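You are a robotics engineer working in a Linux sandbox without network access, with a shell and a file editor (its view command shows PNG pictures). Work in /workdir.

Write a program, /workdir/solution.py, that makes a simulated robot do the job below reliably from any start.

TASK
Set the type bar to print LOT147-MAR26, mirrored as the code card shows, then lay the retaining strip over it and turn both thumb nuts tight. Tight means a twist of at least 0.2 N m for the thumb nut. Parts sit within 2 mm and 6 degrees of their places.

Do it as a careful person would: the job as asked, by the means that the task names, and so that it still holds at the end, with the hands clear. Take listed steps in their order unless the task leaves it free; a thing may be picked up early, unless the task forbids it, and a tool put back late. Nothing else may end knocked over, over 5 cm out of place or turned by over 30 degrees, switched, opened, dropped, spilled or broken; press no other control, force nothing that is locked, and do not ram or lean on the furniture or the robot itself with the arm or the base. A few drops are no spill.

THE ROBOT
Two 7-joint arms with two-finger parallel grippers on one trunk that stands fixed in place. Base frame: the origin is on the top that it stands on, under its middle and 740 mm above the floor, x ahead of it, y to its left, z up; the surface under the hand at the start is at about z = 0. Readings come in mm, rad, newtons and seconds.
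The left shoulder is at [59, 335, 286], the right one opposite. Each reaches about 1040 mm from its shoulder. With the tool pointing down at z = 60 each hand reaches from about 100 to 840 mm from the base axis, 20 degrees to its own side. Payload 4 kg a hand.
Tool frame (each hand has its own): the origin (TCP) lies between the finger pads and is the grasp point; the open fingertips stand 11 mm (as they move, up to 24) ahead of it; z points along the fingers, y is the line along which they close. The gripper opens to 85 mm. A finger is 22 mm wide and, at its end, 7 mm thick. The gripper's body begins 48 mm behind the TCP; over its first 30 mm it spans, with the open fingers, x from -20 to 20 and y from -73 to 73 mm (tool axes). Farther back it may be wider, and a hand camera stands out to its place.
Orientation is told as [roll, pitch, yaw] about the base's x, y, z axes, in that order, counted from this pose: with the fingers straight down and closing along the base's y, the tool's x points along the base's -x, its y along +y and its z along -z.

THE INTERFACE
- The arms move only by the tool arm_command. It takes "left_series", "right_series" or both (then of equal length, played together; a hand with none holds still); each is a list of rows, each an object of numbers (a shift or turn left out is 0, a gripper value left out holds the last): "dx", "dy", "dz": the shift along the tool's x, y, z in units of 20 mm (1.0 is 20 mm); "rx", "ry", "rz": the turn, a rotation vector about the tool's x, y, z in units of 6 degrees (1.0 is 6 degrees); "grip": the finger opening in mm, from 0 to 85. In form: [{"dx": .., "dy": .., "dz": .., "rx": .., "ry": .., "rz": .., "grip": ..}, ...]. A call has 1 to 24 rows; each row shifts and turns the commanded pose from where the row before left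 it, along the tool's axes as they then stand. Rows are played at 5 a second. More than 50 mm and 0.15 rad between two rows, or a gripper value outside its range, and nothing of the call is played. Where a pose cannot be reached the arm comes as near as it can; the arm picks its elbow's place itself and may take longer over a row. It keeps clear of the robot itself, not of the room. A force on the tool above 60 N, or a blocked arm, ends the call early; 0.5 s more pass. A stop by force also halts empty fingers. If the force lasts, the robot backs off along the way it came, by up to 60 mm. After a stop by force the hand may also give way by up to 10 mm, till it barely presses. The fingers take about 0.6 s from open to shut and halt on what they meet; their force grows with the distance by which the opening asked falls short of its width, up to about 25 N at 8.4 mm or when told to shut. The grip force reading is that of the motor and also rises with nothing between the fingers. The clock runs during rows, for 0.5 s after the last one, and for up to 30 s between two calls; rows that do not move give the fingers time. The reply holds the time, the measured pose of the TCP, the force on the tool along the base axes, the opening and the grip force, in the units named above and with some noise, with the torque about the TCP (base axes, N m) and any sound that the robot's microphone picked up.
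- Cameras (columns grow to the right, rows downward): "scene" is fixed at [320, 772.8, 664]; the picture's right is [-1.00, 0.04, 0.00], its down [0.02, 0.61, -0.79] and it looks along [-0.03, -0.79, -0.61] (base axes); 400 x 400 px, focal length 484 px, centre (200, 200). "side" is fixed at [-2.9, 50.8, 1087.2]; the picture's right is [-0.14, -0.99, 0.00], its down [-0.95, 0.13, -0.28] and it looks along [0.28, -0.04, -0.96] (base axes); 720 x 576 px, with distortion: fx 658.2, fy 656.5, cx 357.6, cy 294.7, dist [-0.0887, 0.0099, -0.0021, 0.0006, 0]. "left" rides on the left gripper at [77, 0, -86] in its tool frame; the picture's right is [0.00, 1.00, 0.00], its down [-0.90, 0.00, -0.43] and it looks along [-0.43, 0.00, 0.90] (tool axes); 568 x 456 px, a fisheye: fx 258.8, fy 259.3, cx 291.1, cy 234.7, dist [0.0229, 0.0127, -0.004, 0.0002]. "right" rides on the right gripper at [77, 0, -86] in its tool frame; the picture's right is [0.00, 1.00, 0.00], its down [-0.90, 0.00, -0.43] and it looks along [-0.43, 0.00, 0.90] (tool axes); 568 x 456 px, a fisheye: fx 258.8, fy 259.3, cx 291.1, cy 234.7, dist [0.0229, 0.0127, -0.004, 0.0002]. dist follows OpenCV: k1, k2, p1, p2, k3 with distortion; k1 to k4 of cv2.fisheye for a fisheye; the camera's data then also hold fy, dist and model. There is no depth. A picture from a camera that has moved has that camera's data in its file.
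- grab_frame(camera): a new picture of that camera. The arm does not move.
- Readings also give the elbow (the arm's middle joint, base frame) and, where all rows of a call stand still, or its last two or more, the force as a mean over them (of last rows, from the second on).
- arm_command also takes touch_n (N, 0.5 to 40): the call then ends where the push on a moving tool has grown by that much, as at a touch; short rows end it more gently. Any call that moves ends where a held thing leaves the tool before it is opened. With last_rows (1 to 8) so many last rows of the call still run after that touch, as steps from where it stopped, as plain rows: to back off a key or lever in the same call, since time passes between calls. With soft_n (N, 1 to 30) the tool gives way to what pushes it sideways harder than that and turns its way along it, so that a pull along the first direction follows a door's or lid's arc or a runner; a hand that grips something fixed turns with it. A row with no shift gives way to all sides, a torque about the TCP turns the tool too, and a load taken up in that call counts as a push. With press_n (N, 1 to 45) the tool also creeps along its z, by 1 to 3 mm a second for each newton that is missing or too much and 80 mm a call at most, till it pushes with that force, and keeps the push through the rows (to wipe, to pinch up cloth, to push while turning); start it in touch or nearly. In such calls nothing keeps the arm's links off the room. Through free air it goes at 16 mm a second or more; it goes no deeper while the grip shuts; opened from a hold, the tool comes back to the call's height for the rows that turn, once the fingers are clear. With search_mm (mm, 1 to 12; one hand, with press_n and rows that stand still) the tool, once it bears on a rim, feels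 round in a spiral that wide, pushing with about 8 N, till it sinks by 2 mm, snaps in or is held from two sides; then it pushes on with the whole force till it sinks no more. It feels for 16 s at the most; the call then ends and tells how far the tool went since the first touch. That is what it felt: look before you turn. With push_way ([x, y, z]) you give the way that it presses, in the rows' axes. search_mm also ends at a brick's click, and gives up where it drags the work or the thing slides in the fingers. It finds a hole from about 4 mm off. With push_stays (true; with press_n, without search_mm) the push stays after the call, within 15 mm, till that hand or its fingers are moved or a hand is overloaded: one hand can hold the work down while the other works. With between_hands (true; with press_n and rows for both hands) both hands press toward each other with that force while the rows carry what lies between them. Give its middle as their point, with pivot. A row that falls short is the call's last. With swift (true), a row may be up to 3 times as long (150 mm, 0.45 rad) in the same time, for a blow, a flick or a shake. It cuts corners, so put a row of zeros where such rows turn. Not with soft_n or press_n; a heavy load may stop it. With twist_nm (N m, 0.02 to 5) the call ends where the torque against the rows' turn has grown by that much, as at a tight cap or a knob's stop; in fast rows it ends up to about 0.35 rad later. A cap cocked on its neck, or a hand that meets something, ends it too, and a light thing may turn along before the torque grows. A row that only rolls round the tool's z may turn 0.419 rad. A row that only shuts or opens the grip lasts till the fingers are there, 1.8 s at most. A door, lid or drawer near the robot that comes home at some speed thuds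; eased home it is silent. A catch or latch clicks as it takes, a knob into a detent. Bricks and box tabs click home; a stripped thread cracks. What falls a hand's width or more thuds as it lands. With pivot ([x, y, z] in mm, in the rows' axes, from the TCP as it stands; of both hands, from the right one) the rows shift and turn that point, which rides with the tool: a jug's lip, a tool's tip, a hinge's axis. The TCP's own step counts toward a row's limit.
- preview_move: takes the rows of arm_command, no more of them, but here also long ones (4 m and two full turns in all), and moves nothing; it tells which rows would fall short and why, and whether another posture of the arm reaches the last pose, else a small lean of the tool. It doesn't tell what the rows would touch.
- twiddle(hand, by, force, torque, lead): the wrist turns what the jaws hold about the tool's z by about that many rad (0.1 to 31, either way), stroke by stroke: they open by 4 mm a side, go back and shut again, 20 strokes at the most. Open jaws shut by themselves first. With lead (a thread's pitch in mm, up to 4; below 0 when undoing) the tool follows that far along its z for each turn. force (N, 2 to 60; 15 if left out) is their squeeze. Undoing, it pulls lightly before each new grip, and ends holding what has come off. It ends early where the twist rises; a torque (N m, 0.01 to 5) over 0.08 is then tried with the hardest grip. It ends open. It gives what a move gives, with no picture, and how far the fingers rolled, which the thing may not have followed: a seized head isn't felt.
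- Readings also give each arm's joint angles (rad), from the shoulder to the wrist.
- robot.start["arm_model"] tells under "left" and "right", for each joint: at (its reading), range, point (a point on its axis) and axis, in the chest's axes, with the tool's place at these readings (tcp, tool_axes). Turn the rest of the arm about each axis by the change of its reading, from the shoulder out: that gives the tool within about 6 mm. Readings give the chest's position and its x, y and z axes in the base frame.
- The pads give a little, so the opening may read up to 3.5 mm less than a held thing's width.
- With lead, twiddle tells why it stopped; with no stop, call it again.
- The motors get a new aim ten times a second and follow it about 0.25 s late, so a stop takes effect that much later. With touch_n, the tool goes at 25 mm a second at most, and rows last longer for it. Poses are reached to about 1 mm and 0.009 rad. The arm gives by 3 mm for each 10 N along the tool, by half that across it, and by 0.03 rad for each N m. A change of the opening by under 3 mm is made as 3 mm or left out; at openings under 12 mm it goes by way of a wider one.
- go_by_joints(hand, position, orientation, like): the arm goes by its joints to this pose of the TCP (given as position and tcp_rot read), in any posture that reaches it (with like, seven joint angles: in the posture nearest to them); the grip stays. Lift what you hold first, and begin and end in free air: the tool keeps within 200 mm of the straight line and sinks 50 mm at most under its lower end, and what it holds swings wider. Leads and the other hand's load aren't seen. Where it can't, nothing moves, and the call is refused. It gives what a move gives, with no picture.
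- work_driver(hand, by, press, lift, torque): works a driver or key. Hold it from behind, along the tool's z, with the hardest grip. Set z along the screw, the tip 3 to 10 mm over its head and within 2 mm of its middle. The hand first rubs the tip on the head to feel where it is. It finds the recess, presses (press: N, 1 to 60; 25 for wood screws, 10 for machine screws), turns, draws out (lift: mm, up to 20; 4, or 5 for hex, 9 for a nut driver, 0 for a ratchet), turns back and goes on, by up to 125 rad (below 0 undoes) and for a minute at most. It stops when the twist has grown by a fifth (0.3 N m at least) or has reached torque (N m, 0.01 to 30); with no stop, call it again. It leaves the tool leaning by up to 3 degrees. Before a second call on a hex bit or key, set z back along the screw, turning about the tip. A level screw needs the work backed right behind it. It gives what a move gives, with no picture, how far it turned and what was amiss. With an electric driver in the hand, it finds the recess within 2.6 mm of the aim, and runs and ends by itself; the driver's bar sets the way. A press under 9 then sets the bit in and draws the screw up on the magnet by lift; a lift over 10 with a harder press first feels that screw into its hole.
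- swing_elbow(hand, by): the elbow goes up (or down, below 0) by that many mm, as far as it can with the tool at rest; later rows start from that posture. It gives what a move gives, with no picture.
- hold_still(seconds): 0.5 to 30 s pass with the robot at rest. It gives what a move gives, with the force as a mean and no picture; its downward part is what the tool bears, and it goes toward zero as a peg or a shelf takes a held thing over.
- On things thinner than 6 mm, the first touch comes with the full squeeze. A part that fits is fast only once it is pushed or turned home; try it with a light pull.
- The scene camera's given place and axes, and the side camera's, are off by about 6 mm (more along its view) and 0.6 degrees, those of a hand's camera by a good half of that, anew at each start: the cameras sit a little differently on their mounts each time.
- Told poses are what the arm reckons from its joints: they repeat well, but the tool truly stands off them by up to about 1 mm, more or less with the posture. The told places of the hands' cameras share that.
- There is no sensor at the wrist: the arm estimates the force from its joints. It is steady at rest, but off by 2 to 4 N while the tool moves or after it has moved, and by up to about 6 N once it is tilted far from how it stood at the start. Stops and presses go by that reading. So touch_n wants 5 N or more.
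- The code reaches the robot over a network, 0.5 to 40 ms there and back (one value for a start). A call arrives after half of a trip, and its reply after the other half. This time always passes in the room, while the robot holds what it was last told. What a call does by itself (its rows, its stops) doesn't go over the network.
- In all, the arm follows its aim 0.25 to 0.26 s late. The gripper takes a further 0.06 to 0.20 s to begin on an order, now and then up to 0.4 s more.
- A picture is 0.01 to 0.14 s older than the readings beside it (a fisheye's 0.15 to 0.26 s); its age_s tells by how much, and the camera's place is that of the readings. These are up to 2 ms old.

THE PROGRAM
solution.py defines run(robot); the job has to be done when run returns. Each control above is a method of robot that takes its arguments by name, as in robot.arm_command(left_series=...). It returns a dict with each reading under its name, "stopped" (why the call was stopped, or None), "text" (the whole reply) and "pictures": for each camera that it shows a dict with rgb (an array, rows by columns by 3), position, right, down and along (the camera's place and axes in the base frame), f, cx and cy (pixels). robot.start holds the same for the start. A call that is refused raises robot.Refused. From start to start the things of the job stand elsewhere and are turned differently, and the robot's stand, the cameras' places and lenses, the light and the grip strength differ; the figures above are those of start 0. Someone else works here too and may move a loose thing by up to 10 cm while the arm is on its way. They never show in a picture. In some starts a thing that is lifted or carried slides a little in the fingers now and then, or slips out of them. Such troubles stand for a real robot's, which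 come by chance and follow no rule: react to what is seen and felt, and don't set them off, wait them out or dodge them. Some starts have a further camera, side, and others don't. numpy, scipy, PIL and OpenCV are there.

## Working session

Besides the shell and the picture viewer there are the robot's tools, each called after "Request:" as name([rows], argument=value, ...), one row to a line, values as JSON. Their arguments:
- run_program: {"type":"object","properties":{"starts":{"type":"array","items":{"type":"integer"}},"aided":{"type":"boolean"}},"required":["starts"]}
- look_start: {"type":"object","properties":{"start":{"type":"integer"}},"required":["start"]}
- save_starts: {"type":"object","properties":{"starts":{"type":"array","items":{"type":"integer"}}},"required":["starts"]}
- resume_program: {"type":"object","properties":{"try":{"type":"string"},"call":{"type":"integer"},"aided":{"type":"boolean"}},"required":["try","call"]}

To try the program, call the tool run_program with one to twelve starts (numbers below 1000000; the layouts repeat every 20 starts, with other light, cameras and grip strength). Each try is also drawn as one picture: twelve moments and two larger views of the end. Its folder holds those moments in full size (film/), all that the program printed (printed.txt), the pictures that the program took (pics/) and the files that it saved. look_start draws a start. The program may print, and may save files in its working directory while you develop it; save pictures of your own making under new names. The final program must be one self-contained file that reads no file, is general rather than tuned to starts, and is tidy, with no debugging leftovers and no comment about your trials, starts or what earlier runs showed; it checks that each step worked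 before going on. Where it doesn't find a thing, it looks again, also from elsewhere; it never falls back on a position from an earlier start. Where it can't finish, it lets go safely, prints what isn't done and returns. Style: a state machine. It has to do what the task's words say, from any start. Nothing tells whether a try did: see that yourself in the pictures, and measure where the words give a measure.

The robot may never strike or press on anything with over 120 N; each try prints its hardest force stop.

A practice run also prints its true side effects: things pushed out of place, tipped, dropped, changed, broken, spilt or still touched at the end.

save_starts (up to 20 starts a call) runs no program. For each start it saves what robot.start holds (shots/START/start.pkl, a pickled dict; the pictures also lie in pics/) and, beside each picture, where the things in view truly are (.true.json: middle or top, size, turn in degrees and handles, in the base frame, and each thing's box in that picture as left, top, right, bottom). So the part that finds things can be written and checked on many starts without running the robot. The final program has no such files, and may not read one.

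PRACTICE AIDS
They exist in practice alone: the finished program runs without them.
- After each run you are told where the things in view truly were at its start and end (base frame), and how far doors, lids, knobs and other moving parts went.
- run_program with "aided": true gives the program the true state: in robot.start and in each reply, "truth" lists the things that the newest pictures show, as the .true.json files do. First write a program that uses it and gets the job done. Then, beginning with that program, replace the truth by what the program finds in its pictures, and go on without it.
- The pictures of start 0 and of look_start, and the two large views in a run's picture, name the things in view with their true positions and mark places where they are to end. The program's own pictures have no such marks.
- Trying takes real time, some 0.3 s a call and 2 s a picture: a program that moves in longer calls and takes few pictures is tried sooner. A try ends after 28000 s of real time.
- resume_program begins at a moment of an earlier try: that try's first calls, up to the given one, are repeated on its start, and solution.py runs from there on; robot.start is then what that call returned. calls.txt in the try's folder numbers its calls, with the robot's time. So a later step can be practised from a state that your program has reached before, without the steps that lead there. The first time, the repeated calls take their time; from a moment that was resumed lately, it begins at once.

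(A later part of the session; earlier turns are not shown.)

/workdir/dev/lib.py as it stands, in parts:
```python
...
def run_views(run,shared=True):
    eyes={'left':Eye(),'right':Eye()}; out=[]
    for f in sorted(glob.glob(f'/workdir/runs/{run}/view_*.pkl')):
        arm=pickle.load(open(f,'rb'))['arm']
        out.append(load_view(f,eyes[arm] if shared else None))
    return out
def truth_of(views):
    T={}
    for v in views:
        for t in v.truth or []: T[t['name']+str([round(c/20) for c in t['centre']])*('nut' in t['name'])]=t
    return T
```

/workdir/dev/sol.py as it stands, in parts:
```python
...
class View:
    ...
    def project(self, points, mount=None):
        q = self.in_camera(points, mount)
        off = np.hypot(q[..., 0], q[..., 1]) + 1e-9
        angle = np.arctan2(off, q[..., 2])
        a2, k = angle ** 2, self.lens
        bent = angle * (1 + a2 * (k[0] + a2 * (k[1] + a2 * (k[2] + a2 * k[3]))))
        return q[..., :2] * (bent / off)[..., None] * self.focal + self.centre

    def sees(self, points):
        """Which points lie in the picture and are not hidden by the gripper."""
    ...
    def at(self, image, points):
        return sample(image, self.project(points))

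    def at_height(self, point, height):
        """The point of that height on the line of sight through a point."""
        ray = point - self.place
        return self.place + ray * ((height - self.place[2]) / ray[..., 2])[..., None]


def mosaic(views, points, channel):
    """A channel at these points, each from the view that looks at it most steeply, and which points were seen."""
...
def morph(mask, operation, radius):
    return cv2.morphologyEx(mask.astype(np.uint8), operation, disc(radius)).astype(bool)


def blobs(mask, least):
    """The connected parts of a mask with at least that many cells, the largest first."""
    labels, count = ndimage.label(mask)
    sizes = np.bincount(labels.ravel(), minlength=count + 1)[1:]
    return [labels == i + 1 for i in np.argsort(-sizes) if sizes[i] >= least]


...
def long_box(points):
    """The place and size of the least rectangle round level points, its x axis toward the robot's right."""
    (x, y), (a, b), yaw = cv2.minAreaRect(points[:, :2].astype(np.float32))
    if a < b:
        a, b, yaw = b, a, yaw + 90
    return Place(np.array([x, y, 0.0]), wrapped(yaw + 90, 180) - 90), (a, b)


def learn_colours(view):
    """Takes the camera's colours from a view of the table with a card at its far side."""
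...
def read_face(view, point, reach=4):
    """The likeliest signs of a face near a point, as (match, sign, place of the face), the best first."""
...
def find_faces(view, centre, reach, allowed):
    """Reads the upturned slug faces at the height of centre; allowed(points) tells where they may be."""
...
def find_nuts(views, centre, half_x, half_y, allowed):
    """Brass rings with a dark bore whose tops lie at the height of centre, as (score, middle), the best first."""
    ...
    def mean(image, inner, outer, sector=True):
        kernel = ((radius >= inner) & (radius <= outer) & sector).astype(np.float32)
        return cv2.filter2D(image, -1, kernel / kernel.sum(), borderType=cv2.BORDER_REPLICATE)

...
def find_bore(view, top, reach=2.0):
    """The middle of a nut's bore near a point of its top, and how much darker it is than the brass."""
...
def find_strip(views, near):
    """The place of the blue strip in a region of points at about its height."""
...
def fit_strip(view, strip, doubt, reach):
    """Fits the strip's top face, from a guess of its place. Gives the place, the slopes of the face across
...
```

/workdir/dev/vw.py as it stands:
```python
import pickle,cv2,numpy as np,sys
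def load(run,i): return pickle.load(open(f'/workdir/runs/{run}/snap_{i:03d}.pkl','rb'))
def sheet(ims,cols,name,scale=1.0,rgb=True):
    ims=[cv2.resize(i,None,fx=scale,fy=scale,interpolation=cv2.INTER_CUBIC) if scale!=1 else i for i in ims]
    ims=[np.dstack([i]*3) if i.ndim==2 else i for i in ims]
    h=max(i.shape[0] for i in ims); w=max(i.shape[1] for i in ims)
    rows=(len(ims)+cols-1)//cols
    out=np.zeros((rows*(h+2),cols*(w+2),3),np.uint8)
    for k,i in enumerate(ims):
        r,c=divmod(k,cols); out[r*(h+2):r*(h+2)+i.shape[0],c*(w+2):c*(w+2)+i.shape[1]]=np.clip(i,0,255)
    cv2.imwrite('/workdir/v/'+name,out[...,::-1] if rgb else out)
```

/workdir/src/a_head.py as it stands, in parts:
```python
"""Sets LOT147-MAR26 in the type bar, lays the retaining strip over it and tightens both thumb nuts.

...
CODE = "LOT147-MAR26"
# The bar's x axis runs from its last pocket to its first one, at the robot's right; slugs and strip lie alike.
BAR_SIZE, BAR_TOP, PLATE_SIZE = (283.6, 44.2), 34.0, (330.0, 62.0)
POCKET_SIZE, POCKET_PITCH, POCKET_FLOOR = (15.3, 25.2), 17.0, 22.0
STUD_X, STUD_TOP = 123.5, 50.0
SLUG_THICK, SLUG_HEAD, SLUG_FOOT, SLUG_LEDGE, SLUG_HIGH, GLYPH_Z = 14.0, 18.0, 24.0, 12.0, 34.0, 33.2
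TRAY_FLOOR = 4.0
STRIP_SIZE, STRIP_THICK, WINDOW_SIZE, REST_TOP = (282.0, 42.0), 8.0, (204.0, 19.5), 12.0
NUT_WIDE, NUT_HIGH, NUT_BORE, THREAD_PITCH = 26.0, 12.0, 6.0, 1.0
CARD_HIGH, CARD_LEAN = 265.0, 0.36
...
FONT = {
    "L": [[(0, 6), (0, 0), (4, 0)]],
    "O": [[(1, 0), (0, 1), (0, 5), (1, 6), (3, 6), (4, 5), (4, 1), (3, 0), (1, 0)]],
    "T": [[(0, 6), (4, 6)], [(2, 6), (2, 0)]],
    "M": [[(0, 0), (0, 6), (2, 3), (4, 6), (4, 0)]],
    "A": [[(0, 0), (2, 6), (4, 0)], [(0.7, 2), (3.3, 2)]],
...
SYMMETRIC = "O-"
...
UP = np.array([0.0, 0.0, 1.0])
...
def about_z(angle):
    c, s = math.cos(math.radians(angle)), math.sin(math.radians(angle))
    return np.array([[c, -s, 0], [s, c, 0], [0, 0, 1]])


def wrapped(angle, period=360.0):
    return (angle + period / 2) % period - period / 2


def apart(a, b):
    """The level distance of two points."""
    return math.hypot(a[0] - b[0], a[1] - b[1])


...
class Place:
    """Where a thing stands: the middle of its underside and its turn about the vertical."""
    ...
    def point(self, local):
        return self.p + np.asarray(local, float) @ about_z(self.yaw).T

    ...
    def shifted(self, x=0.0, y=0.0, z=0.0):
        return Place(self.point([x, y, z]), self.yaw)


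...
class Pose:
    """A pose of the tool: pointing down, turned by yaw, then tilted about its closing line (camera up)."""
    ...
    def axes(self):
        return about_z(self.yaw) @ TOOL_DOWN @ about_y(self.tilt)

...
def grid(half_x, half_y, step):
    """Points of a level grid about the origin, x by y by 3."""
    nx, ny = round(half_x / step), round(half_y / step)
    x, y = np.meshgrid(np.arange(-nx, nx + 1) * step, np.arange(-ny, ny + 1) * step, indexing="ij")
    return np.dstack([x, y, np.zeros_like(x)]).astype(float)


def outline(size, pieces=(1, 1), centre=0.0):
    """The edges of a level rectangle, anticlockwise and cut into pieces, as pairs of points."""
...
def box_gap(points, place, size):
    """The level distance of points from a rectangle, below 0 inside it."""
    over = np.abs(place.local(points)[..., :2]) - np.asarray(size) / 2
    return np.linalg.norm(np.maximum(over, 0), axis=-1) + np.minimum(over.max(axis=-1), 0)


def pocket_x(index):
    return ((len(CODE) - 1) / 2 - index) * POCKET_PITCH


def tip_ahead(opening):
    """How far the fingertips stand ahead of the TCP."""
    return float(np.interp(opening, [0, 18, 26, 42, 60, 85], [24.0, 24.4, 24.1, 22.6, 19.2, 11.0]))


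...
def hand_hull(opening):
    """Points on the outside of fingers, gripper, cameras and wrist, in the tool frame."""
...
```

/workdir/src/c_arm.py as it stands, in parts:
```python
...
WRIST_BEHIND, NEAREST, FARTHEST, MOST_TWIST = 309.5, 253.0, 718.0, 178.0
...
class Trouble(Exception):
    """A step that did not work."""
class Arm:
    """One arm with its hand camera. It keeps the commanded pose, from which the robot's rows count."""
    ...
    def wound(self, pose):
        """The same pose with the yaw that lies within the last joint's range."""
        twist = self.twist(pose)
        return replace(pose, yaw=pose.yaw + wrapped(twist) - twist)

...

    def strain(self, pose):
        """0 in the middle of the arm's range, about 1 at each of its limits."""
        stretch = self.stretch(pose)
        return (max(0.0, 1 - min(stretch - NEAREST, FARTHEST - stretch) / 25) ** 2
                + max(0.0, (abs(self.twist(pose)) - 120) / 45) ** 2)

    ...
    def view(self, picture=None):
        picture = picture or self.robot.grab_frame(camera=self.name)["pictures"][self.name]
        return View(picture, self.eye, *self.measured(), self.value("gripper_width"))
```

View /workdir/v/a.png

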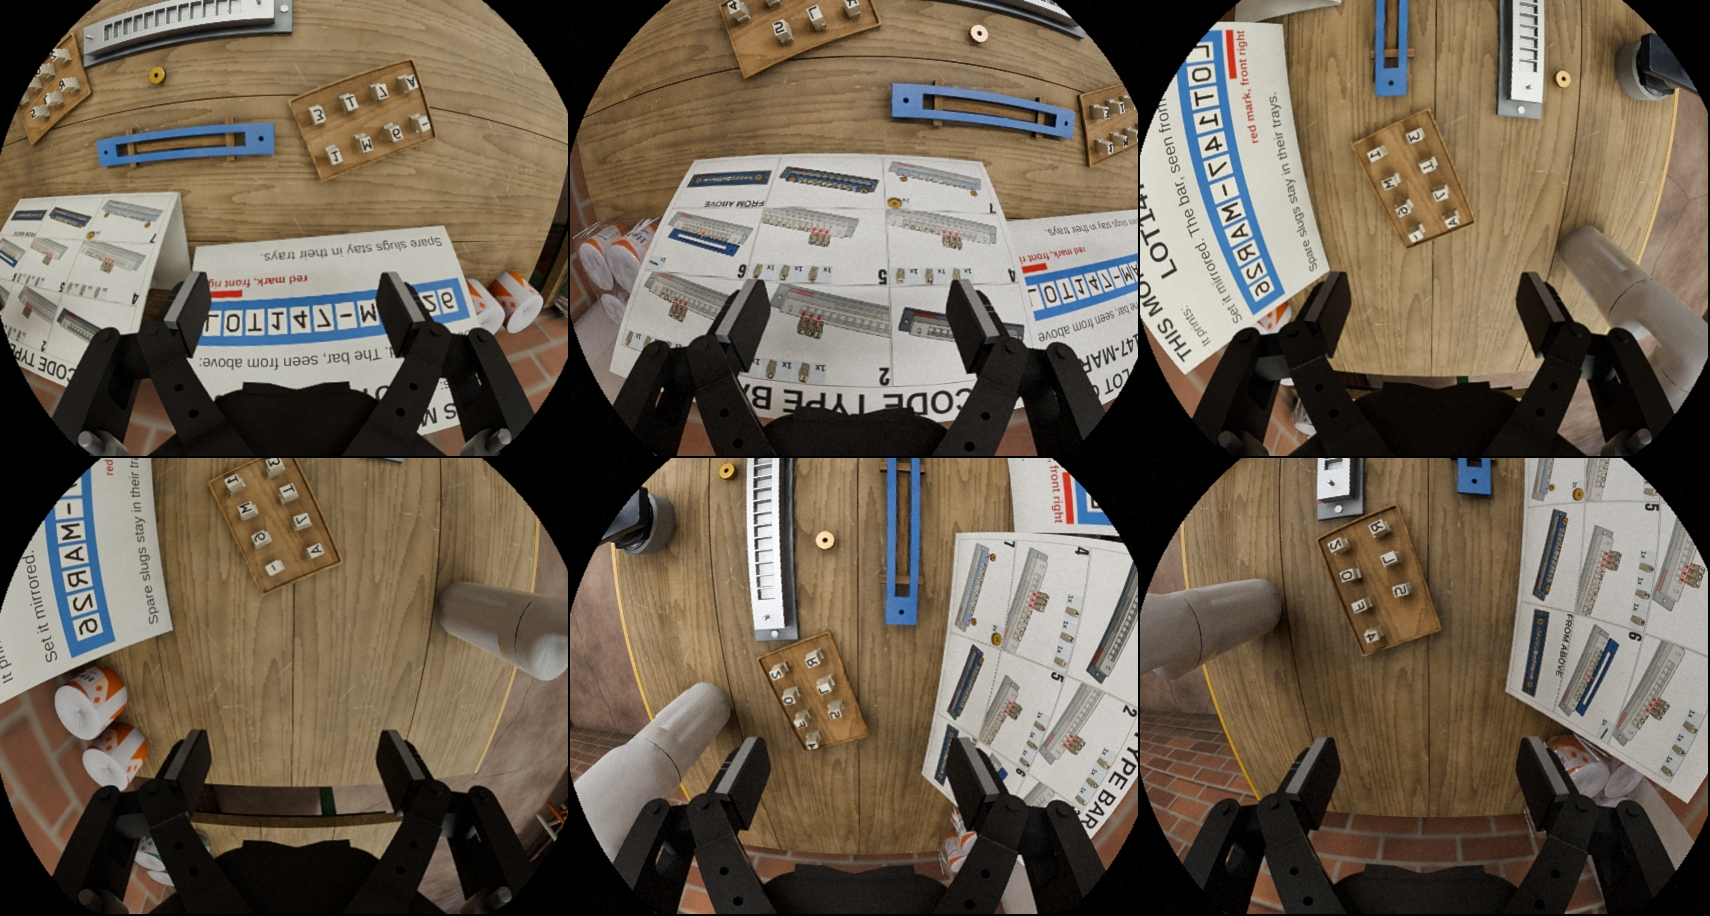

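View /workdir/v/b.png

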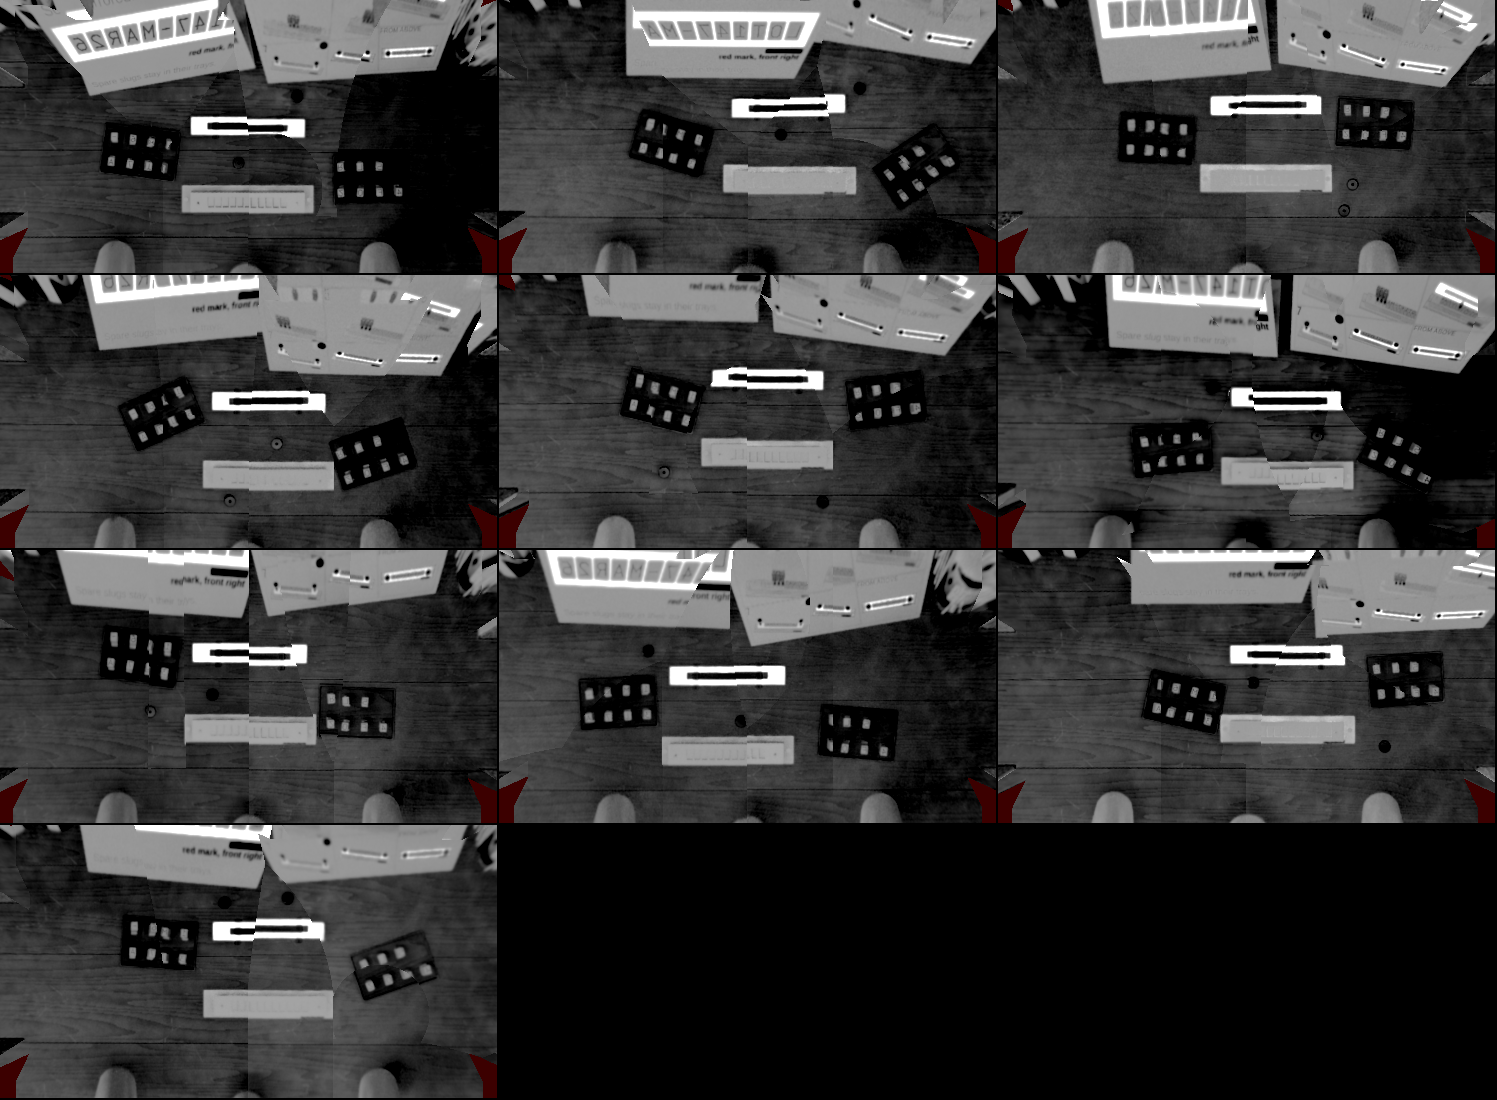

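```bash
cd /workdir; cat > src/d_parts.py <<'E'


# ---------------------------------------------------------------- parts

@dataclass(frozen=True, eq=False)
class Grasp:
    """How an arm holds a part: with the tool at pose, the part stands at place."""
    arm: Arm
    pose: Pose
    place: Place
    width: float

    def pose_for(self, place):
        """The pose of the tool that brings the part to this place."""
        turn = wrapped(place.yaw - self.place.yaw)
        return self.arm.wound(Pose(place.p + about_z(turn) @ (self.pose.p - self.place.p), self.pose.yaw + turn, self.pose.tilt))

    def place_at(self, tcp, axes):
        """Where the part is with the tool there."""
        turn = axes @ self.pose.axes.T
        return Place(tcp + turn @ (self.place.p - self.pose.p), self.place.yaw + math.degrees(math.atan2(turn[1, 0], turn[0, 0])))


def triangulate(first, first_point, second, second_point):
    """The point on the second view's line of sight that lies nearest to the first view's."""
    slopes = [(point - view.place) / (point - view.place)[2] for view, point in ((first, first_point), (second, second_point))]
    parting, miss = slopes[1] - slopes[0], first.at_height(first_point, second_point[2]) - second_point
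    return second_point + slopes[1] * (miss @ parting) / (parting @ parting)


def level(height, levels):
    """A measured height, or the known level that it stands for."""
    nearest = min(levels, key=lambda known: abs(known - height))
    return nearest if abs(nearest - height) < 2.5 else max(height, 0.0)


class Part:
    """A loose thing of the job. Its place is None as long as it is not known."""
    name = ""
    size, high = (0.0, 0.0), 0.0
    tip_height, finger_room, grip_aside = 0.0, 16.0, 0.0
    look_height = 60.0
    hover, rim, seat, release_room = 0.0, 0.0, 0.0, 10.0

    def __init__(self):
        self.place, self.done, self.troubles = None, False, 0

    def corners(self, place):
        rim = outline(self.size, (math.ceil(self.size[0] / 15), 2))[:, 0]
        return place.point(np.concatenate([rim, rim + self.high * UP]))

    def grasp(self, arm, turn, tilt, width):
        """The grasp with the tool turned against the part and tilted by these angles."""
        pose = Pose(np.zeros(3), self.place.yaw + turn, tilt)
        tip = self.tip_height + 11 * abs(math.sin(math.radians(tilt)))
        middle = self.place.point([0.0 if tilt or turn % 180 else self.grip_aside, 0.0, (tip + self.high) / 2])
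        reach = tip_ahead(width) + (self.high - tip) / 2 / pose.axes[2, 2]
        tcp = middle - pose.axes @ [0.0, arm.grip_centre, reach]
        return Grasp(arm, arm.wound(replace(pose, p=tcp)), self.place, width)

    def grasps(self, arm):
        """The grasps from which the part can be put in its place."""
        return [self.grasp(arm, turn, 0.0, self.size[1]) for turn in (0.0, 180.0)]

    def other_grasps(self, arm):
        """The grasps that only serve to bring the part to a better spot."""
        return []

    def targets(self, bar):
        """The places in which the part is right."""
        raise NotImplementedError

    def sight(self, view, scene):
        """Finds the part anywhere in a view. Tells whether it did."""
        raise NotImplementedError

    def measure(self, first, second):
        """The exact place from the view in which it was sighted and a closer one, or None."""
        raise NotImplementedError

    def find_near(self, view, place):
        """The exact place of the part where it is expected within a few millimetres, or None."""
        raise NotImplementedError


class Slug(Part):
    size, high = (SLUG_THICK, SLUG_FOOT), SLUG_HIGH
    tip_height, grip_aside = SLUG_LEDGE + 3.5, -3.0
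    hover, rim, seat = 60.0, BAR_TOP, POCKET_FLOOR

    def __init__(self, sign):
        super().__init__()
        self.sign, self.name = sign, f"slug {sign}"

    def grasps(self, arm):
        return [self.grasp(arm, turn, 0.0, SLUG_HEAD) for turn in (0.0, 180.0)]

    def other_grasps(self, arm):
        return [self.grasp(arm, turn, tilt, SLUG_THICK if turn % 180 else SLUG_HEAD)
                for turn in (0.0, 90.0, 180.0, 270.0) for tilt in (0.0, -15.0, 15.0, -30.0, 30.0)]

    def targets(self, bar):
        return [bar.shifted(pocket_x(CODE.index(self.sign)), 0.0, POCKET_FLOOR)]

    def stand_under(self, face, yaw):
        """The place of the slug with that face; a sign that reads alike both ways is taken as turned near yaw."""
        turn = yaw + wrapped(face.yaw - yaw, 180) if self.sign in SYMMETRIC else face.yaw
        return Place(face.p - GLYPH_Z * UP, turn)

    def sight(self, view, scene):
        return self in scene.read_slugs(view, self.place.p + GLYPH_Z * UP)

    def measure(self, first, second):
        sighted, near = self.find_near(first, self.place), self.find_near(second, self.place, 7)
        if sighted is None or near is None:
            return None
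        face = triangulate(first, sighted.p + GLYPH_Z * UP, second, near.p + GLYPH_Z * UP)
        height = level(face[2] - GLYPH_Z, (0.0, TRAY_FLOOR))
        return Place(second.at_height(face, height + GLYPH_Z) - GLYPH_Z * UP, near.yaw)

    def find_near(self, view, place, reach=4):
        readings = read_face(view, place.p + GLYPH_Z * UP, reach)
        for match, sign, face in readings:
            if sign == self.sign and match > max(0.7, readings[0][0] - 0.03):
                return self.stand_under(face, place.yaw)
        return None


class Strip(Part):
    name = "retaining strip"
    size, high = STRIP_SIZE, STRIP_THICK
    tip_height = 2.0
    look_height = 185.0
    hover, rim, seat, release_room = 64.0, POCKET_FLOOR + SLUG_HIGH, BAR_TOP, 14.0

    def targets(self, bar):
        return [Place(bar.p + BAR_TOP * UP, bar.yaw + turn) for turn in (0.0, 180.0)]

    def sight(self, view, scene):
        rough = find_strip([view], grid(240, 300, 2.5) + self.place.p + STRIP_THICK * UP)
        if rough is not None:
            place, _, share = fit_strip(view, Place(rough.p + self.place.p[2] * UP, rough.yaw), (6, 6, 8, 2, 0.1, 0.1), 8)
            self.place = Place(np.r_[place.p[:2], level(place.p[2], (0.0, REST_TOP))], place.yaw)
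        return rough is not None and share > 0.6

    def measure(self, first, second):
        return self.find_near(second, self.place)

    def find_near(self, view, place):
        found, _, share = fit_strip(view, place, (3, 3, 0.1, 2, 0.1, 0.1), 5)
        return found if share > 0.55 else None


class Nut(Part):
    size, high = (NUT_WIDE, NUT_WIDE), NUT_HIGH
    tip_height, finger_room = 2.5, 18.0
    hover, rim, seat = 60.0, STUD_TOP, STUD_TOP - 2.0

    def __init__(self, end):
        super().__init__()
        self.end, self.name = end, "right thumb nut" if end > 0 else "left thumb nut"

    def grasps(self, arm):
        return [self.grasp(arm, turn, 0.0, NUT_WIDE) for turn in np.arange(0.0, 360.0, 30.0)]

    def other_grasps(self, arm):
        return [self.grasp(arm, turn, tilt, NUT_WIDE) for turn in np.arange(0.0, 360.0, 45.0) for tilt in (-15.0, 15.0, -30.0, 30.0)]

    def targets(self, bar):
        return [Place(bar.point([self.end * STUD_X, 0.0, self.seat]), bar.yaw + turn) for turn in np.arange(0.0, 360.0, 30.0)]

    def sight(self, view, scene):
        top = self.place.p + NUT_HIGH * UP
        found = [point for score, point in find_nuts([view], top, 120, 120, scene.is_table) if score > 0.4]
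        if found:
            self.place = Place(min(found, key=lambda point: apart(point, top)) - NUT_HIGH * UP, scene.bar.yaw)
        return bool(found)

    def measure(self, first, second):
        sighted, near = self.find_near(first, self.place), self.find_near(second, self.place, 4.0)
        if sighted is None or near is None:
            return None
        top = triangulate(first, sighted.p + NUT_HIGH * UP, second, near.p + NUT_HIGH * UP)
        height = level(top[2] - NUT_HIGH, (0.0, TRAY_FLOOR))
        return Place(second.at_height(top, height + NUT_HIGH) - NUT_HIGH * UP, near.yaw)

    def find_near(self, view, place, reach=3.0):
        top, darkness = find_bore(view, place.p + NUT_HIGH * UP, reach)
        return Place(top - NUT_HIGH * UP, place.yaw) if darkness > 0.2 else None
E
cat > src/e_scene.py <<'E'


# ---------------------------------------------------------------- scene

TABLE_MIDDLE, TABLE_HALF, CELL = np.array([370.0, 0.0, 0.0]), (330.0, 620.0), 2.5
MAST, MAST_RADIUS, ARM_RADIUS, HAND_RADIUS = np.array([10.0, 0.0]), 72.0, 55.0, 80.0
LOOSE_TOP = TRAY_FLOOR + SLUG_HIGH


class Scene:
    """Where the things stand, as far as the cameras have told, and how much room they leave."""

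    def __init__(self, arms):
        self.arms = arms
        self.slugs = {sign: Slug(sign) for sign in FONT}
        self.strip, self.nuts = Strip(), [Nut(1), Nut(-1)]
        self.steps = [self.slugs[sign] for sign in CODE] + [self.strip] + self.nuts
        self.bar, self.specks, self.trays = None, [], []
        self.card_y = np.array([0.0])
        self.card_x = np.array([min(arm.pose.p[0] for arm in arms)])

    def loose(self):
        return [part for part in [*self.slugs.values(), self.strip, *self.nuts] if part.place is not None and not part.done]

    def survey(self, views):
        """Takes the places of everything that is not yet put in from views of the whole table."""
        table = grid(*TABLE_HALF, CELL) + TABLE_MIDDLE
        tone, seen = mosaic(views, table, "tone")
        pale = morph(seen & (tone > 0.55), cv2.MORPH_CLOSE, 1)
        self.bar = self.bar or self.find_bar(table, pale & (tone < 1.7))
        if self.bar is None:
            raise Trouble("the type bar is not in sight")
        if not self.strip.done:
            strip = find_strip(views, table + (REST_TOP + STRIP_THICK) * UP)
            self.strip.place = strip and Place(strip.p + REST_TOP * UP, strip.yaw)
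        self.find_cards(table, pale)
        self.find_specks(views, table + 28 * UP)
        waiting = [nut for nut in self.nuts if not nut.done]
        found = [point for score, point in find_nuts(views, TABLE_MIDDLE + NUT_HIGH * UP, *TABLE_HALF, self.is_table) if score > 0.4]
        found = sorted(found[:len(waiting)], key=lambda point: point[1])
        for nut in waiting:
            nut.place = Place(found.pop(0) - NUT_HIGH * UP, self.bar.yaw) if found else None

    @staticmethod
    def find_bar(table, grey):
        for blob in blobs(morph(grey, cv2.MORPH_OPEN, 7), 1500):
            place, size = long_box(table[blob])
            if abs(size[0] - PLATE_SIZE[0]) < 30 and abs(size[1] - PLATE_SIZE[1]) < 25:
                return place
        return None

    def find_cards(self, table, pale):
        """Finds the line at the table's far side where the standing cards and other large things begin."""
        pale = pale & (table[..., 0] > self.bar.p[0] + 100)
        if self.strip.place is not None:
            pale &= box_gap(table, self.strip.place, STRIP_SIZE) > 10
        large = morph(morph(pale, cv2.MORPH_CLOSE, 2), cv2.MORPH_OPEN, 8)
        front = np.where(large, table[..., 0], table[-1, 0, 0] - 60).min(axis=0)
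        self.card_y = table[0, :, 1]
        self.card_x = ndimage.grey_erosion(front, structure=-0.3 * CELL * np.abs(np.arange(-12, 13)))

    def find_specks(self, views, table):
        """Notes the small pale things on the table, which have to be read from close by."""
        tone, seen = mosaic(views, table, "tone")
        pale = morph(seen & (tone > 0.5) & (tone < 1.7) & self.is_table(table), cv2.MORPH_OPEN, 1)
        self.specks = [table[blob].mean(axis=0) for blob in blobs(pale, 14) if blob.sum() < 500]
        for slug in self.slugs.values():
            slug.place = slug.place if slug.done else None

    def read_slugs(self, view, centre):
        """Notes the places of the slugs that stand round a point at the height of their faces, and gives them."""
        read = []
        for _, sign, face in find_faces(view, centre, 120, self.is_table):
            slug = self.slugs[sign]
            if not slug.done and slug not in read:
                if slug.place is None or apart(slug.place.p, face.p) > 5:
                    self.trays.append(Place(face.p * [1, 1, 0], face.yaw))
                slug.place = slug.stand_under(face, self.bar.yaw)
                self.specks = [speck for speck in self.specks if apart(speck, face.p) > 18]
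                read.append(slug)
        return read

    def robot_gap(self, points):
        gaps = [np.linalg.norm(points[..., :2] - arm.shoulder[:2], axis=-1) - ARM_RADIUS for arm in self.arms]
        return np.minimum(np.minimum(*gaps), np.linalg.norm(points[..., :2] - MAST, axis=-1) - MAST_RADIUS)

    def card_gap(self, points):
        face = np.interp(points[..., 1], self.card_y, self.card_x) + CARD_LEAN * np.minimum(points[..., 2], CARD_HIGH)
        return np.maximum(face - points[..., 0], points[..., 2] - CARD_HIGH)

    def is_table(self, points):
        """Which points lie over the table or a tray."""
        level_points = points * [1, 1, 0]
        free = (self.card_gap(level_points) > 4) & (self.robot_gap(points) > 15) & (box_gap(points, self.bar, PLATE_SIZE) > 6)
        if self.strip.place is not None and not self.strip.done:
            free &= box_gap(points, self.strip.place, STRIP_SIZE) > 6
        return free

    def tall_gap(self, points, arm):
        """The distance of points from the cards and from the rest of the robot."""
        other = next(other for other in self.arms if other is not arm).pose.p
        hand = np.maximum(np.linalg.norm(points[..., :2] - other[:2], axis=-1) - HAND_RADIUS, other[2] - 25 - points[..., 2])
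        return np.minimum(np.minimum(self.card_gap(points), self.robot_gap(points)), hand).min()

    def travel_gap(self, points, arm):
        """The distance of points from everything, wherever the loose things may be."""
        bar = np.maximum(box_gap(points, self.bar, PLATE_SIZE), points[..., 2] - POCKET_FLOOR - SLUG_HIGH) if self.bar else np.inf
        return min(self.tall_gap(points, arm), np.min(bar), points[..., 2].min() - LOOSE_TOP)

    def low_gap(self, points, part):
        """The distance of points from the bar and from the loose things other than this part."""
        blocks = [(other.place, other.size, other.place.p[2] + other.high) for other in self.loose() if other is not part]
        blocks += [(Place(speck), (26.0, 26.0), LOOSE_TOP) for speck in self.specks]
        blocks += [(self.bar, PLATE_SIZE, PLATE_TOP), (self.bar, BAR_SIZE, POCKET_FLOOR + SLUG_HIGH)]
        return min(np.maximum(box_gap(points, place, size), points[..., 2] - top).min() for place, size, top in blocks)

    def free_spots(self, part):
        """Points of the bare table beyond the bar that leave room for a hand, the nearest to the part first."""
        points = (grid(150, 60, 30) @ about_z(self.bar.yaw).T + self.bar.p + [130, 0, 0]).reshape(-1, 3)
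        spots = [point for point in points if self.card_gap(point) > 60 and self.low_gap(point, part) > 40
                 and all(box_gap(point, tray, (76.0, 84.0)) > 25 for tray in self.trays)]
        return sorted(spots, key=lambda point: apart(point, part.place.p))


def hull_points(poses, opening, load=None):
    """The outside of the hand, and of a load given in the tool frame, at each of the poses."""
    hull = hand_hull(round(opening))
    hull = hull if load is None else np.concatenate([hull, load])
    return np.concatenate([pose.p + hull @ pose.axes.T for pose in poses])
E
python - <<'E'
import re
p='/workdir/src/a_head.py'; s=open(p).read()
s=s.replace("BAR_SIZE, BAR_TOP, PLATE_SIZE = (283.6, 44.2), 34.0, (330.0, 62.0)","BAR_SIZE, BAR_TOP, PLATE_SIZE, PLATE_TOP = (283.6, 44.2), 34.0, (330.0, 66.0), 12.0")
open(p,'w').write(s)
p='/workdir/src/c_arm.py'; s=open(p).read()
s=s.replace('''    def strain(self, pose):''','''    def eased(self, pose):
        """The pose, pushed away from the shoulder where it lies too near."""
        wrist = pose.p - WRIST_BEHIND * pose.axes[:, 2] - self.shoulder
        out, least = math.hypot(*wrist[:2]), math.sqrt(max(0.0, (NEAREST + 5) ** 2 - wrist[2] ** 2))
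        return replace(pose, p=pose.p + wrist * [1, 1, 0] * max(0.0, least / out - 1))

    def strain(self, pose):''')
open(p,'w').write(s)
E
cat > dev/t5.py <<'E'
from lib import *
import time
class R:
    def __init__(s,i): s.start=pickle.load(open(f'/workdir/shots/{i}/start.pkl','rb'))
ims=[]
for n in range(20,30):
    V=run_views(f'012_start{n}')
    for v in V[:2]: learn_colours(v)
    r=R(n%20); sc=Scene([Arm(h,r) for h in('left','right')])
    t=time.time(); sc.survey(V); t=time.time()-t
    T=truth_of(V); st=T['retaining strip']['centre']
    tn=[x['centre'][:2] for k,x in T.items() if 'nut' in k]
    print(n,'%.1fs'%t,'bar',(sc.bar.p[:2]-st[:2]+[180,0]).round(1),round(sc.bar.yaw,1),'strip',(sc.strip.place.p[:2]-st[:2]).round(1),round(sc.strip.place.yaw,1),'nuts',[round(min(apart(q.place.p,c) for c in tn),1) for q in sc.nuts],'specks',len(sc.specks),
      max(round(min(apart(x['centre'],s) for s in sc.specks),1) for k,x in T.items() if 'slug' in k), [round(s,2) for s,p in find_nuts(V,TABLE_MIDDLE+12*UP,*TABLE_HALF,sc.is_table)][:4])
    P=grid(340,620,2.5)+[370,0,0]
    im,seen=mosaic(V,P,'colour'); im=np.exp(im)
    im[np.abs(sc.card_gap(P))<2]=(255,0,0)
    for s in sc.specks: im[np.linalg.norm(P[...,:2]-s[:2],axis=-1)<5]=(0,255,0)
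    im[np.abs(box_gap(P,sc.bar,PLATE_SIZE))<1.3]=(255,0,255)
    ims.append(im[::-1,::-1])
sheet(ims,3,'b.png')
E
cd dev; python t5.py
```

```text
20 10.4s bar [-2.5  1.2] -90.0 strip [-2.9  1.2] -91.0 nuts [3.0, 3.0] specks 21 48.5 [np.float32(1.1), np.float32(1.02), np.float32(0.55), np.float32(0.4)]
21 8.3s bar [-4.9 -4.9] -91.2 strip [-2.5 -5. ] -90.0 nuts [9.0, 7.1] specks 16 7.0 [np.float32(1.1), np.float32(0.93), np.float32(0.37), np.float32(0.37)]
22 8.6s bar [0.  1.2] -90.0 strip [-1.2  0. ] -90.0 nuts [3.2, 5.1] specks 18 3.8 [np.float32(1.45), np.float32(1.38), np.float32(0.41), np.float32(0.36)]
23 8.6s bar [-6.6  0. ] -91.0 strip [-1.2 -1.2] -90.0 nuts [4.1, 7.8] specks 23 7.6 [np.float32(1.01), np.float32(0.82), np.float32(0.52), np.float32(0.47)]
24 9.0s bar [-1.8  1.4] -92.1 strip [2.5 0. ] -90.0 nuts [4.7, 3.0] specks 22 3.6 [np.float32(0.84), np.float32(0.83), np.float32(0.29), np.float32(0.29)]
25 8.5s bar [-2.9 -2.4] -92.7 strip [-0.6 -1.2] -91.3 nuts [2.5, 4.9] specks 18 40.3 [np.float32(0.94), np.float32(0.65), np.float32(0.63), np.float32(0.42)]
26 8.7s bar [-2.4 -3.7] -92.6 strip [-0.9 -3.7] -91.3 nuts [3.9, 4.6] specks 18 6.5 [np.float32(1.01), np.float32(1.01), np.float32(0.43), np.float32(0.42)]
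27 9.0s bar [-6.2 -1.2] -90.0 strip [-0.  -1.3] -90.0 nuts [0.7, 1.0] specks 23 6.0 [np.float32(0.98), np.float32(0.91), np.float32(0.4), np.float32(0.39)]
28 9.5s bar [-2.  -2.5] -90.7 strip [ 0. -5.] -90.0 nuts [6.3, 2.1] specks 19 6.1 [np.float32(1.25), np.float32(1.25), np.float32(0.44), np.float32(0.39)]
29 10.4s bar [-2.5  1.2] -90.0 strip [-0.7 -2.4] -89.2 nuts [4.9, 2.2] specks 16 6.0 [np.float32(1.09), np.float32(0.75), np.float32(0.37), np.float32(0.32)]
```

View /workdir/v/b.png

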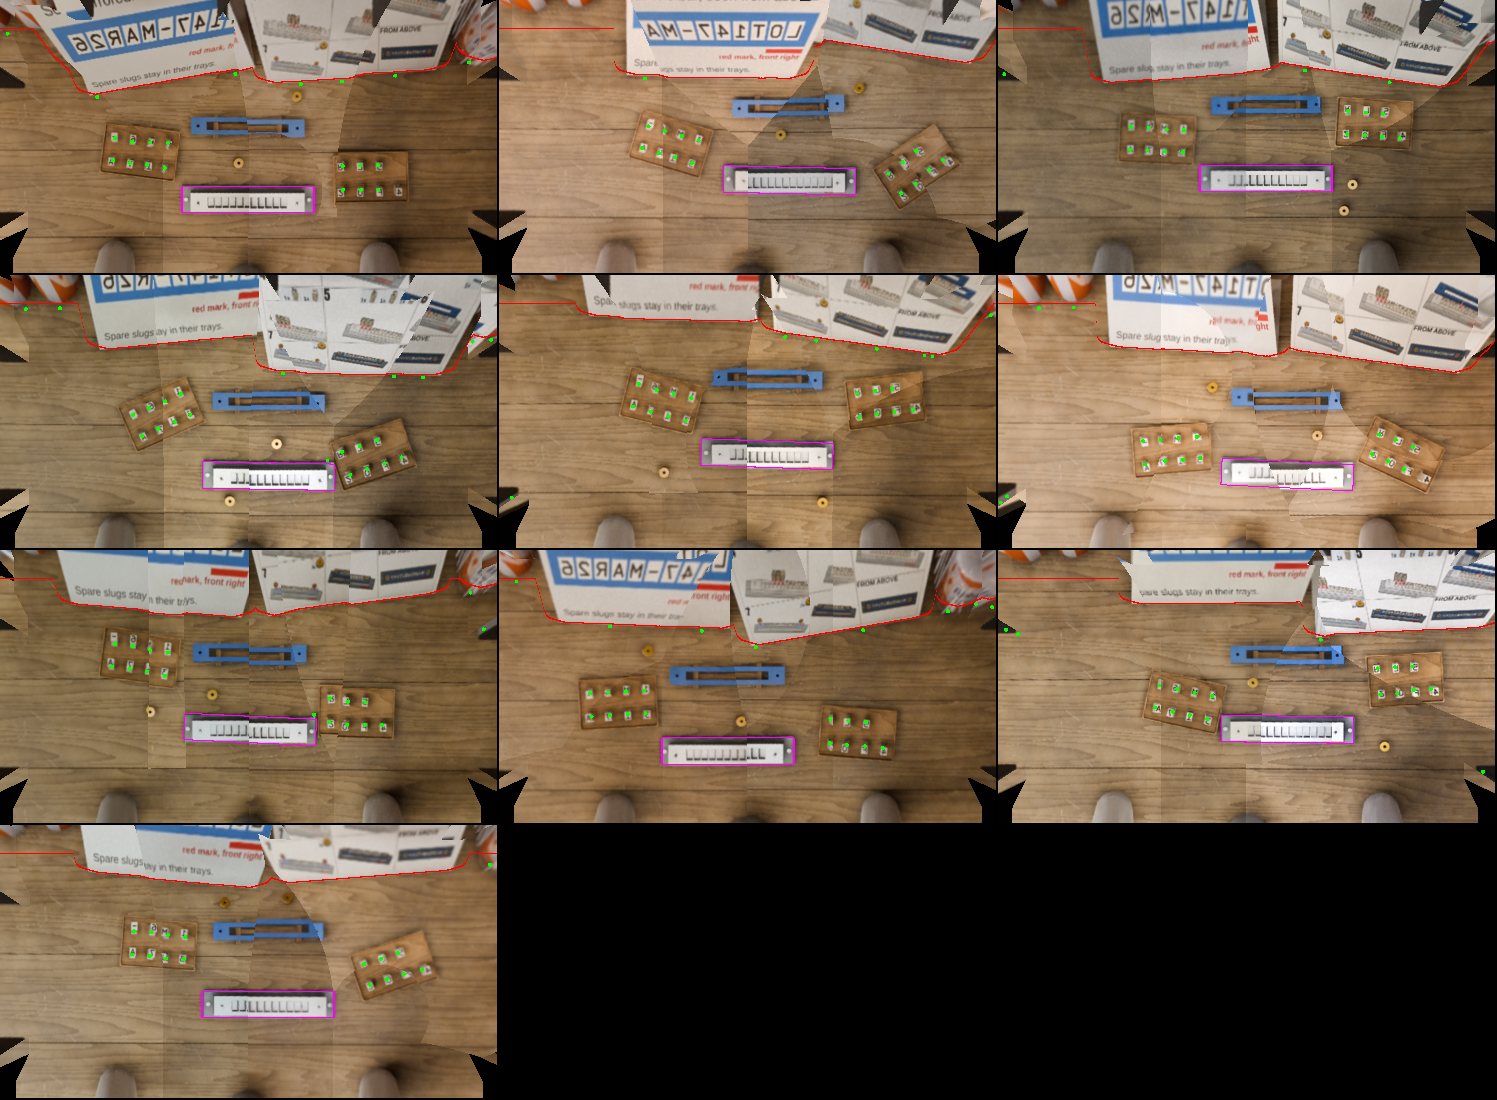

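```bash
cd /workdir; cat > dev/t6.py <<'E'
from lib import *
for n in (20,25,21,27):
    V=run_views(f'012_start{n}')
    for v in V[:2]: learn_colours(v)
    T=truth_of(V)
    for i,v in enumerate(V):
        out=[]
        for k,t in T.items():
            if 'slug' in k:
                P=grid(10,10,1)+np.array(t['centre'])+[0,0,16]
                if v.sees(P).all(): out.append(np.percentile(v.at(v.tone,P),70))
        P=grid(250,300,4)+[v.place[0],v.place[1],0]; w=v.at(v.tone,P)[v.sees(P)]
        st=np.array(T['retaining strip']['centre'])-[180,0,0]; P=grid(15,130,3)+[st[0],st[1],34]; b=v.at(v.tone,P)[v.sees(P)]
        print(n,i,v.arm,'wood',np.percentile(w,[10,40]).round(2),'bar',np.median(b).round(2) if len(b) else None,'slugs',np.round(out,2).tolist() and [round(float(x),2) for x in out])
V=run_views('012_start20'); W=run_views('012_start25')
sheet([V[4].rgb,V[5].rgb,W[4].rgb,W[5].rgb],2,'a.png')
E
cd dev; python t6.py
```

```text
20 0 left wood [-0.31  0.04] bar 0.99 slugs [0.68, 0.74, 0.71, 0.84, 0.58, 0.61, 0.66, 0.63]
20 1 right wood [-0.48 -0.05] bar 1.12 slugs [0.77, 0.68, 0.73, 0.69, 0.59, 0.62, 0.72, 0.53, 0.61, 0.73, 0.73, 0.61, 0.65, 0.64]
20 2 left wood [-0.39 -0.09] bar 1.06 slugs [0.73, 0.74, 0.66, 0.79, 0.63, 0.64, 0.65, 0.63]
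20 3 left wood [-0.42 -0.12] bar None slugs [0.74, 0.73, 0.73, 0.83, 0.63, 0.69, 0.67, 0.63]
20 4 right wood [-0.72 -0.34] bar 1.1 slugs [0.68, 0.55, 0.51, 0.61, 0.68, 0.47]
20 5 right wood [-0.86 -0.58] bar None slugs [0.67, 0.59, 0.56, 0.62, 0.66, 0.57]
25 0 left wood [-0.44 -0.06] bar 1.04 slugs [0.43, 0.34, 0.59, 0.71, 0.64, 0.73, 0.6, 0.39, 0.48, 0.39, 0.65, 0.12]
25 1 right wood [-0.66 -0.11] bar 1.14 slugs [0.76, 0.68, 0.74, 0.68, 0.56, 0.72, 0.85, 0.49, 0.7, 0.75, 0.56, 0.66]
25 2 left wood [-0.51 -0.09] bar 1.09 slugs [0.65, 0.66, 0.71, 0.81, 0.57, 0.6, 0.66]
25 3 left wood [-0.45 -0.05] bar None slugs [0.42, 0.67, 0.79, 0.25, 0.69, 0.59]
25 4 right wood [-0.77 -0.19] bar 1.13 slugs [0.63, 0.48, 0.39, 0.54, 0.61, 0.38]
25 5 right wood [-1.05 -0.61] bar 1.13 slugs [0.71, 0.55, 0.39, 0.65, 0.64, 0.5]
21 0 left wood [-0.36  0.07] bar 1.05 slugs [0.77, 0.76, 0.79, 0.85, 0.68, 0.77, 0.73]
21 1 right wood [-0.41 -0.06] bar 1.11 slugs [0.67, 0.57, 0.3, 0.64, 0.4, 0.64, 0.41, 0.39, 0.7]
21 2 left wood [-0.45 -0.06] bar 1.12 slugs [0.79, 0.79, 0.72, 0.79, 0.69, 0.68, 0.72, 0.72]
21 3 left wood [-0.31  0.04] bar None slugs [0.83, 0.84, 0.85, 0.77, 0.81, 0.76]
21 4 right wood [-0.51 -0.12] bar 1.1 slugs [0.68, 0.66, 0.51, 0.6, 0.58, 0.52]
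21 5 right wood [-0.68 -0.37] bar 1.11 slugs [0.69, 0.63, 0.59, 0.63, 0.59, 0.62]
27 0 left wood [-0.17  0.06] bar 1.03 slugs [0.84, 0.79, 0.84, 0.88, 0.76, 0.8, 0.77]
27 1 right wood [-0.29  0.01] bar 1.1 slugs [0.79, 0.77, 0.8, 0.69, 0.78, 0.7]
27 2 left wood [-0.25 -0.03] bar 1.07 slugs [0.77, 0.77, 0.77, 0.8, 0.63, 0.75, 0.68]
27 3 left wood [-0.28 -0.08] bar 1.07 slugs [0.79, 0.76, 0.77, 0.83, 0.68, 0.73, 0.71]
27 4 right wood [-0.44 -0.15] bar 1.13 slugs [0.76, 0.7, 0.65, 0.74, 0.73, 0.62]
27 5 right wood [-0.53 -0.3 ] bar None slugs [0.76, 0.75, 0.72, 0.74, 0.79, 0.72]
```

View /workdir/v/a.png

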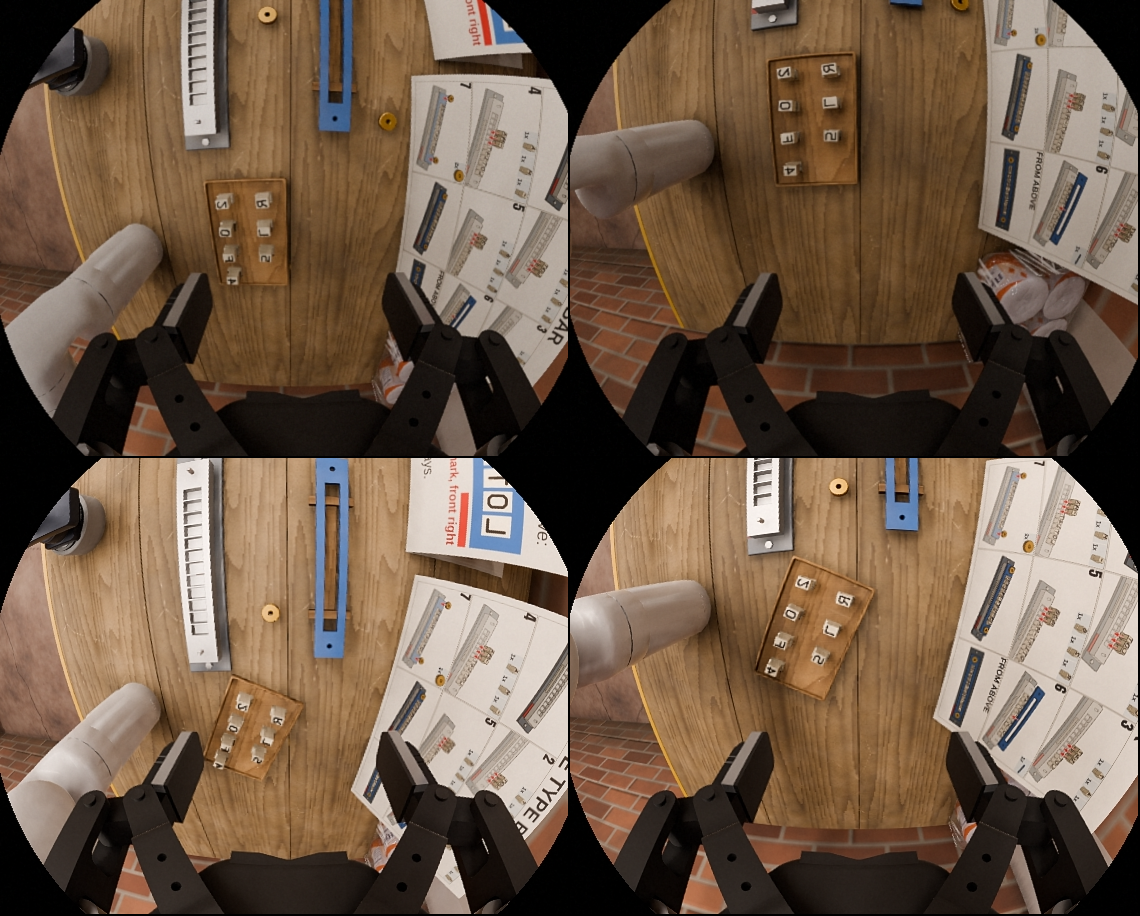

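```bash
cd /workdir; cat > dev/t6.py <<'E'
from lib import *
from PIL import Image
V=run_views('012_start27')
ims=[]
def circ(r,z,c=(10,0)): 
    a=np.linspace(0,6.28,60); return np.c_[c[0]+r*np.cos(a),c[1]+r*np.sin(a),0*a+z]
for v in (V[2],V[4]):
    im=cv2.resize(v.rgb,None,fx=3,fy=3,interpolation=cv2.INTER_CUBIC)
    for r,z,col in ((55,0,(255,0,0)),(55,60,(0,255,0)),(55,150,(0,255,255))):
        for p in v.project(circ(r,z)): cv2.circle(im,(int(p[0]*3+1),int(p[1]*3+1)),1,col,-1)
    c=(v.project(np.array([10.,0,60]))*3).astype(int)
    ims.append(np.clip(im[max(0,c[1]-300):c[1]+300,max(0,c[0]-300):c[0]+300]*1.5,0,255))
for n in (0,7):
    s=pickle.load(open(f'/workdir/shots/{n}/start.pkl','rb'))
    p=s['pictures']['scene']; im=cv2.resize(np.array(p['rgb']),None,fx=1.5,fy=1.5)
    for r,z,col in ((55,0,(255,0,0)),(55,60,(0,255,0)),(55,150,(0,255,255)),(55,286,(255,255,0))):
        q=(circ(r,z)-p['position'])@np.array([p['right'],p['down'],p['along']]).T
        for u in q[:,:2]/q[:,2:]*p['f']+[p['cx'],p['cy']]: cv2.circle(im,(int(u[0]*1.5),int(u[1]*1.5)),1,col,-1)
    ims.append(im)
sheet(ims,4,'a.png',0.8)
E
cd dev; python t6.py
```

```text
(no output)
```

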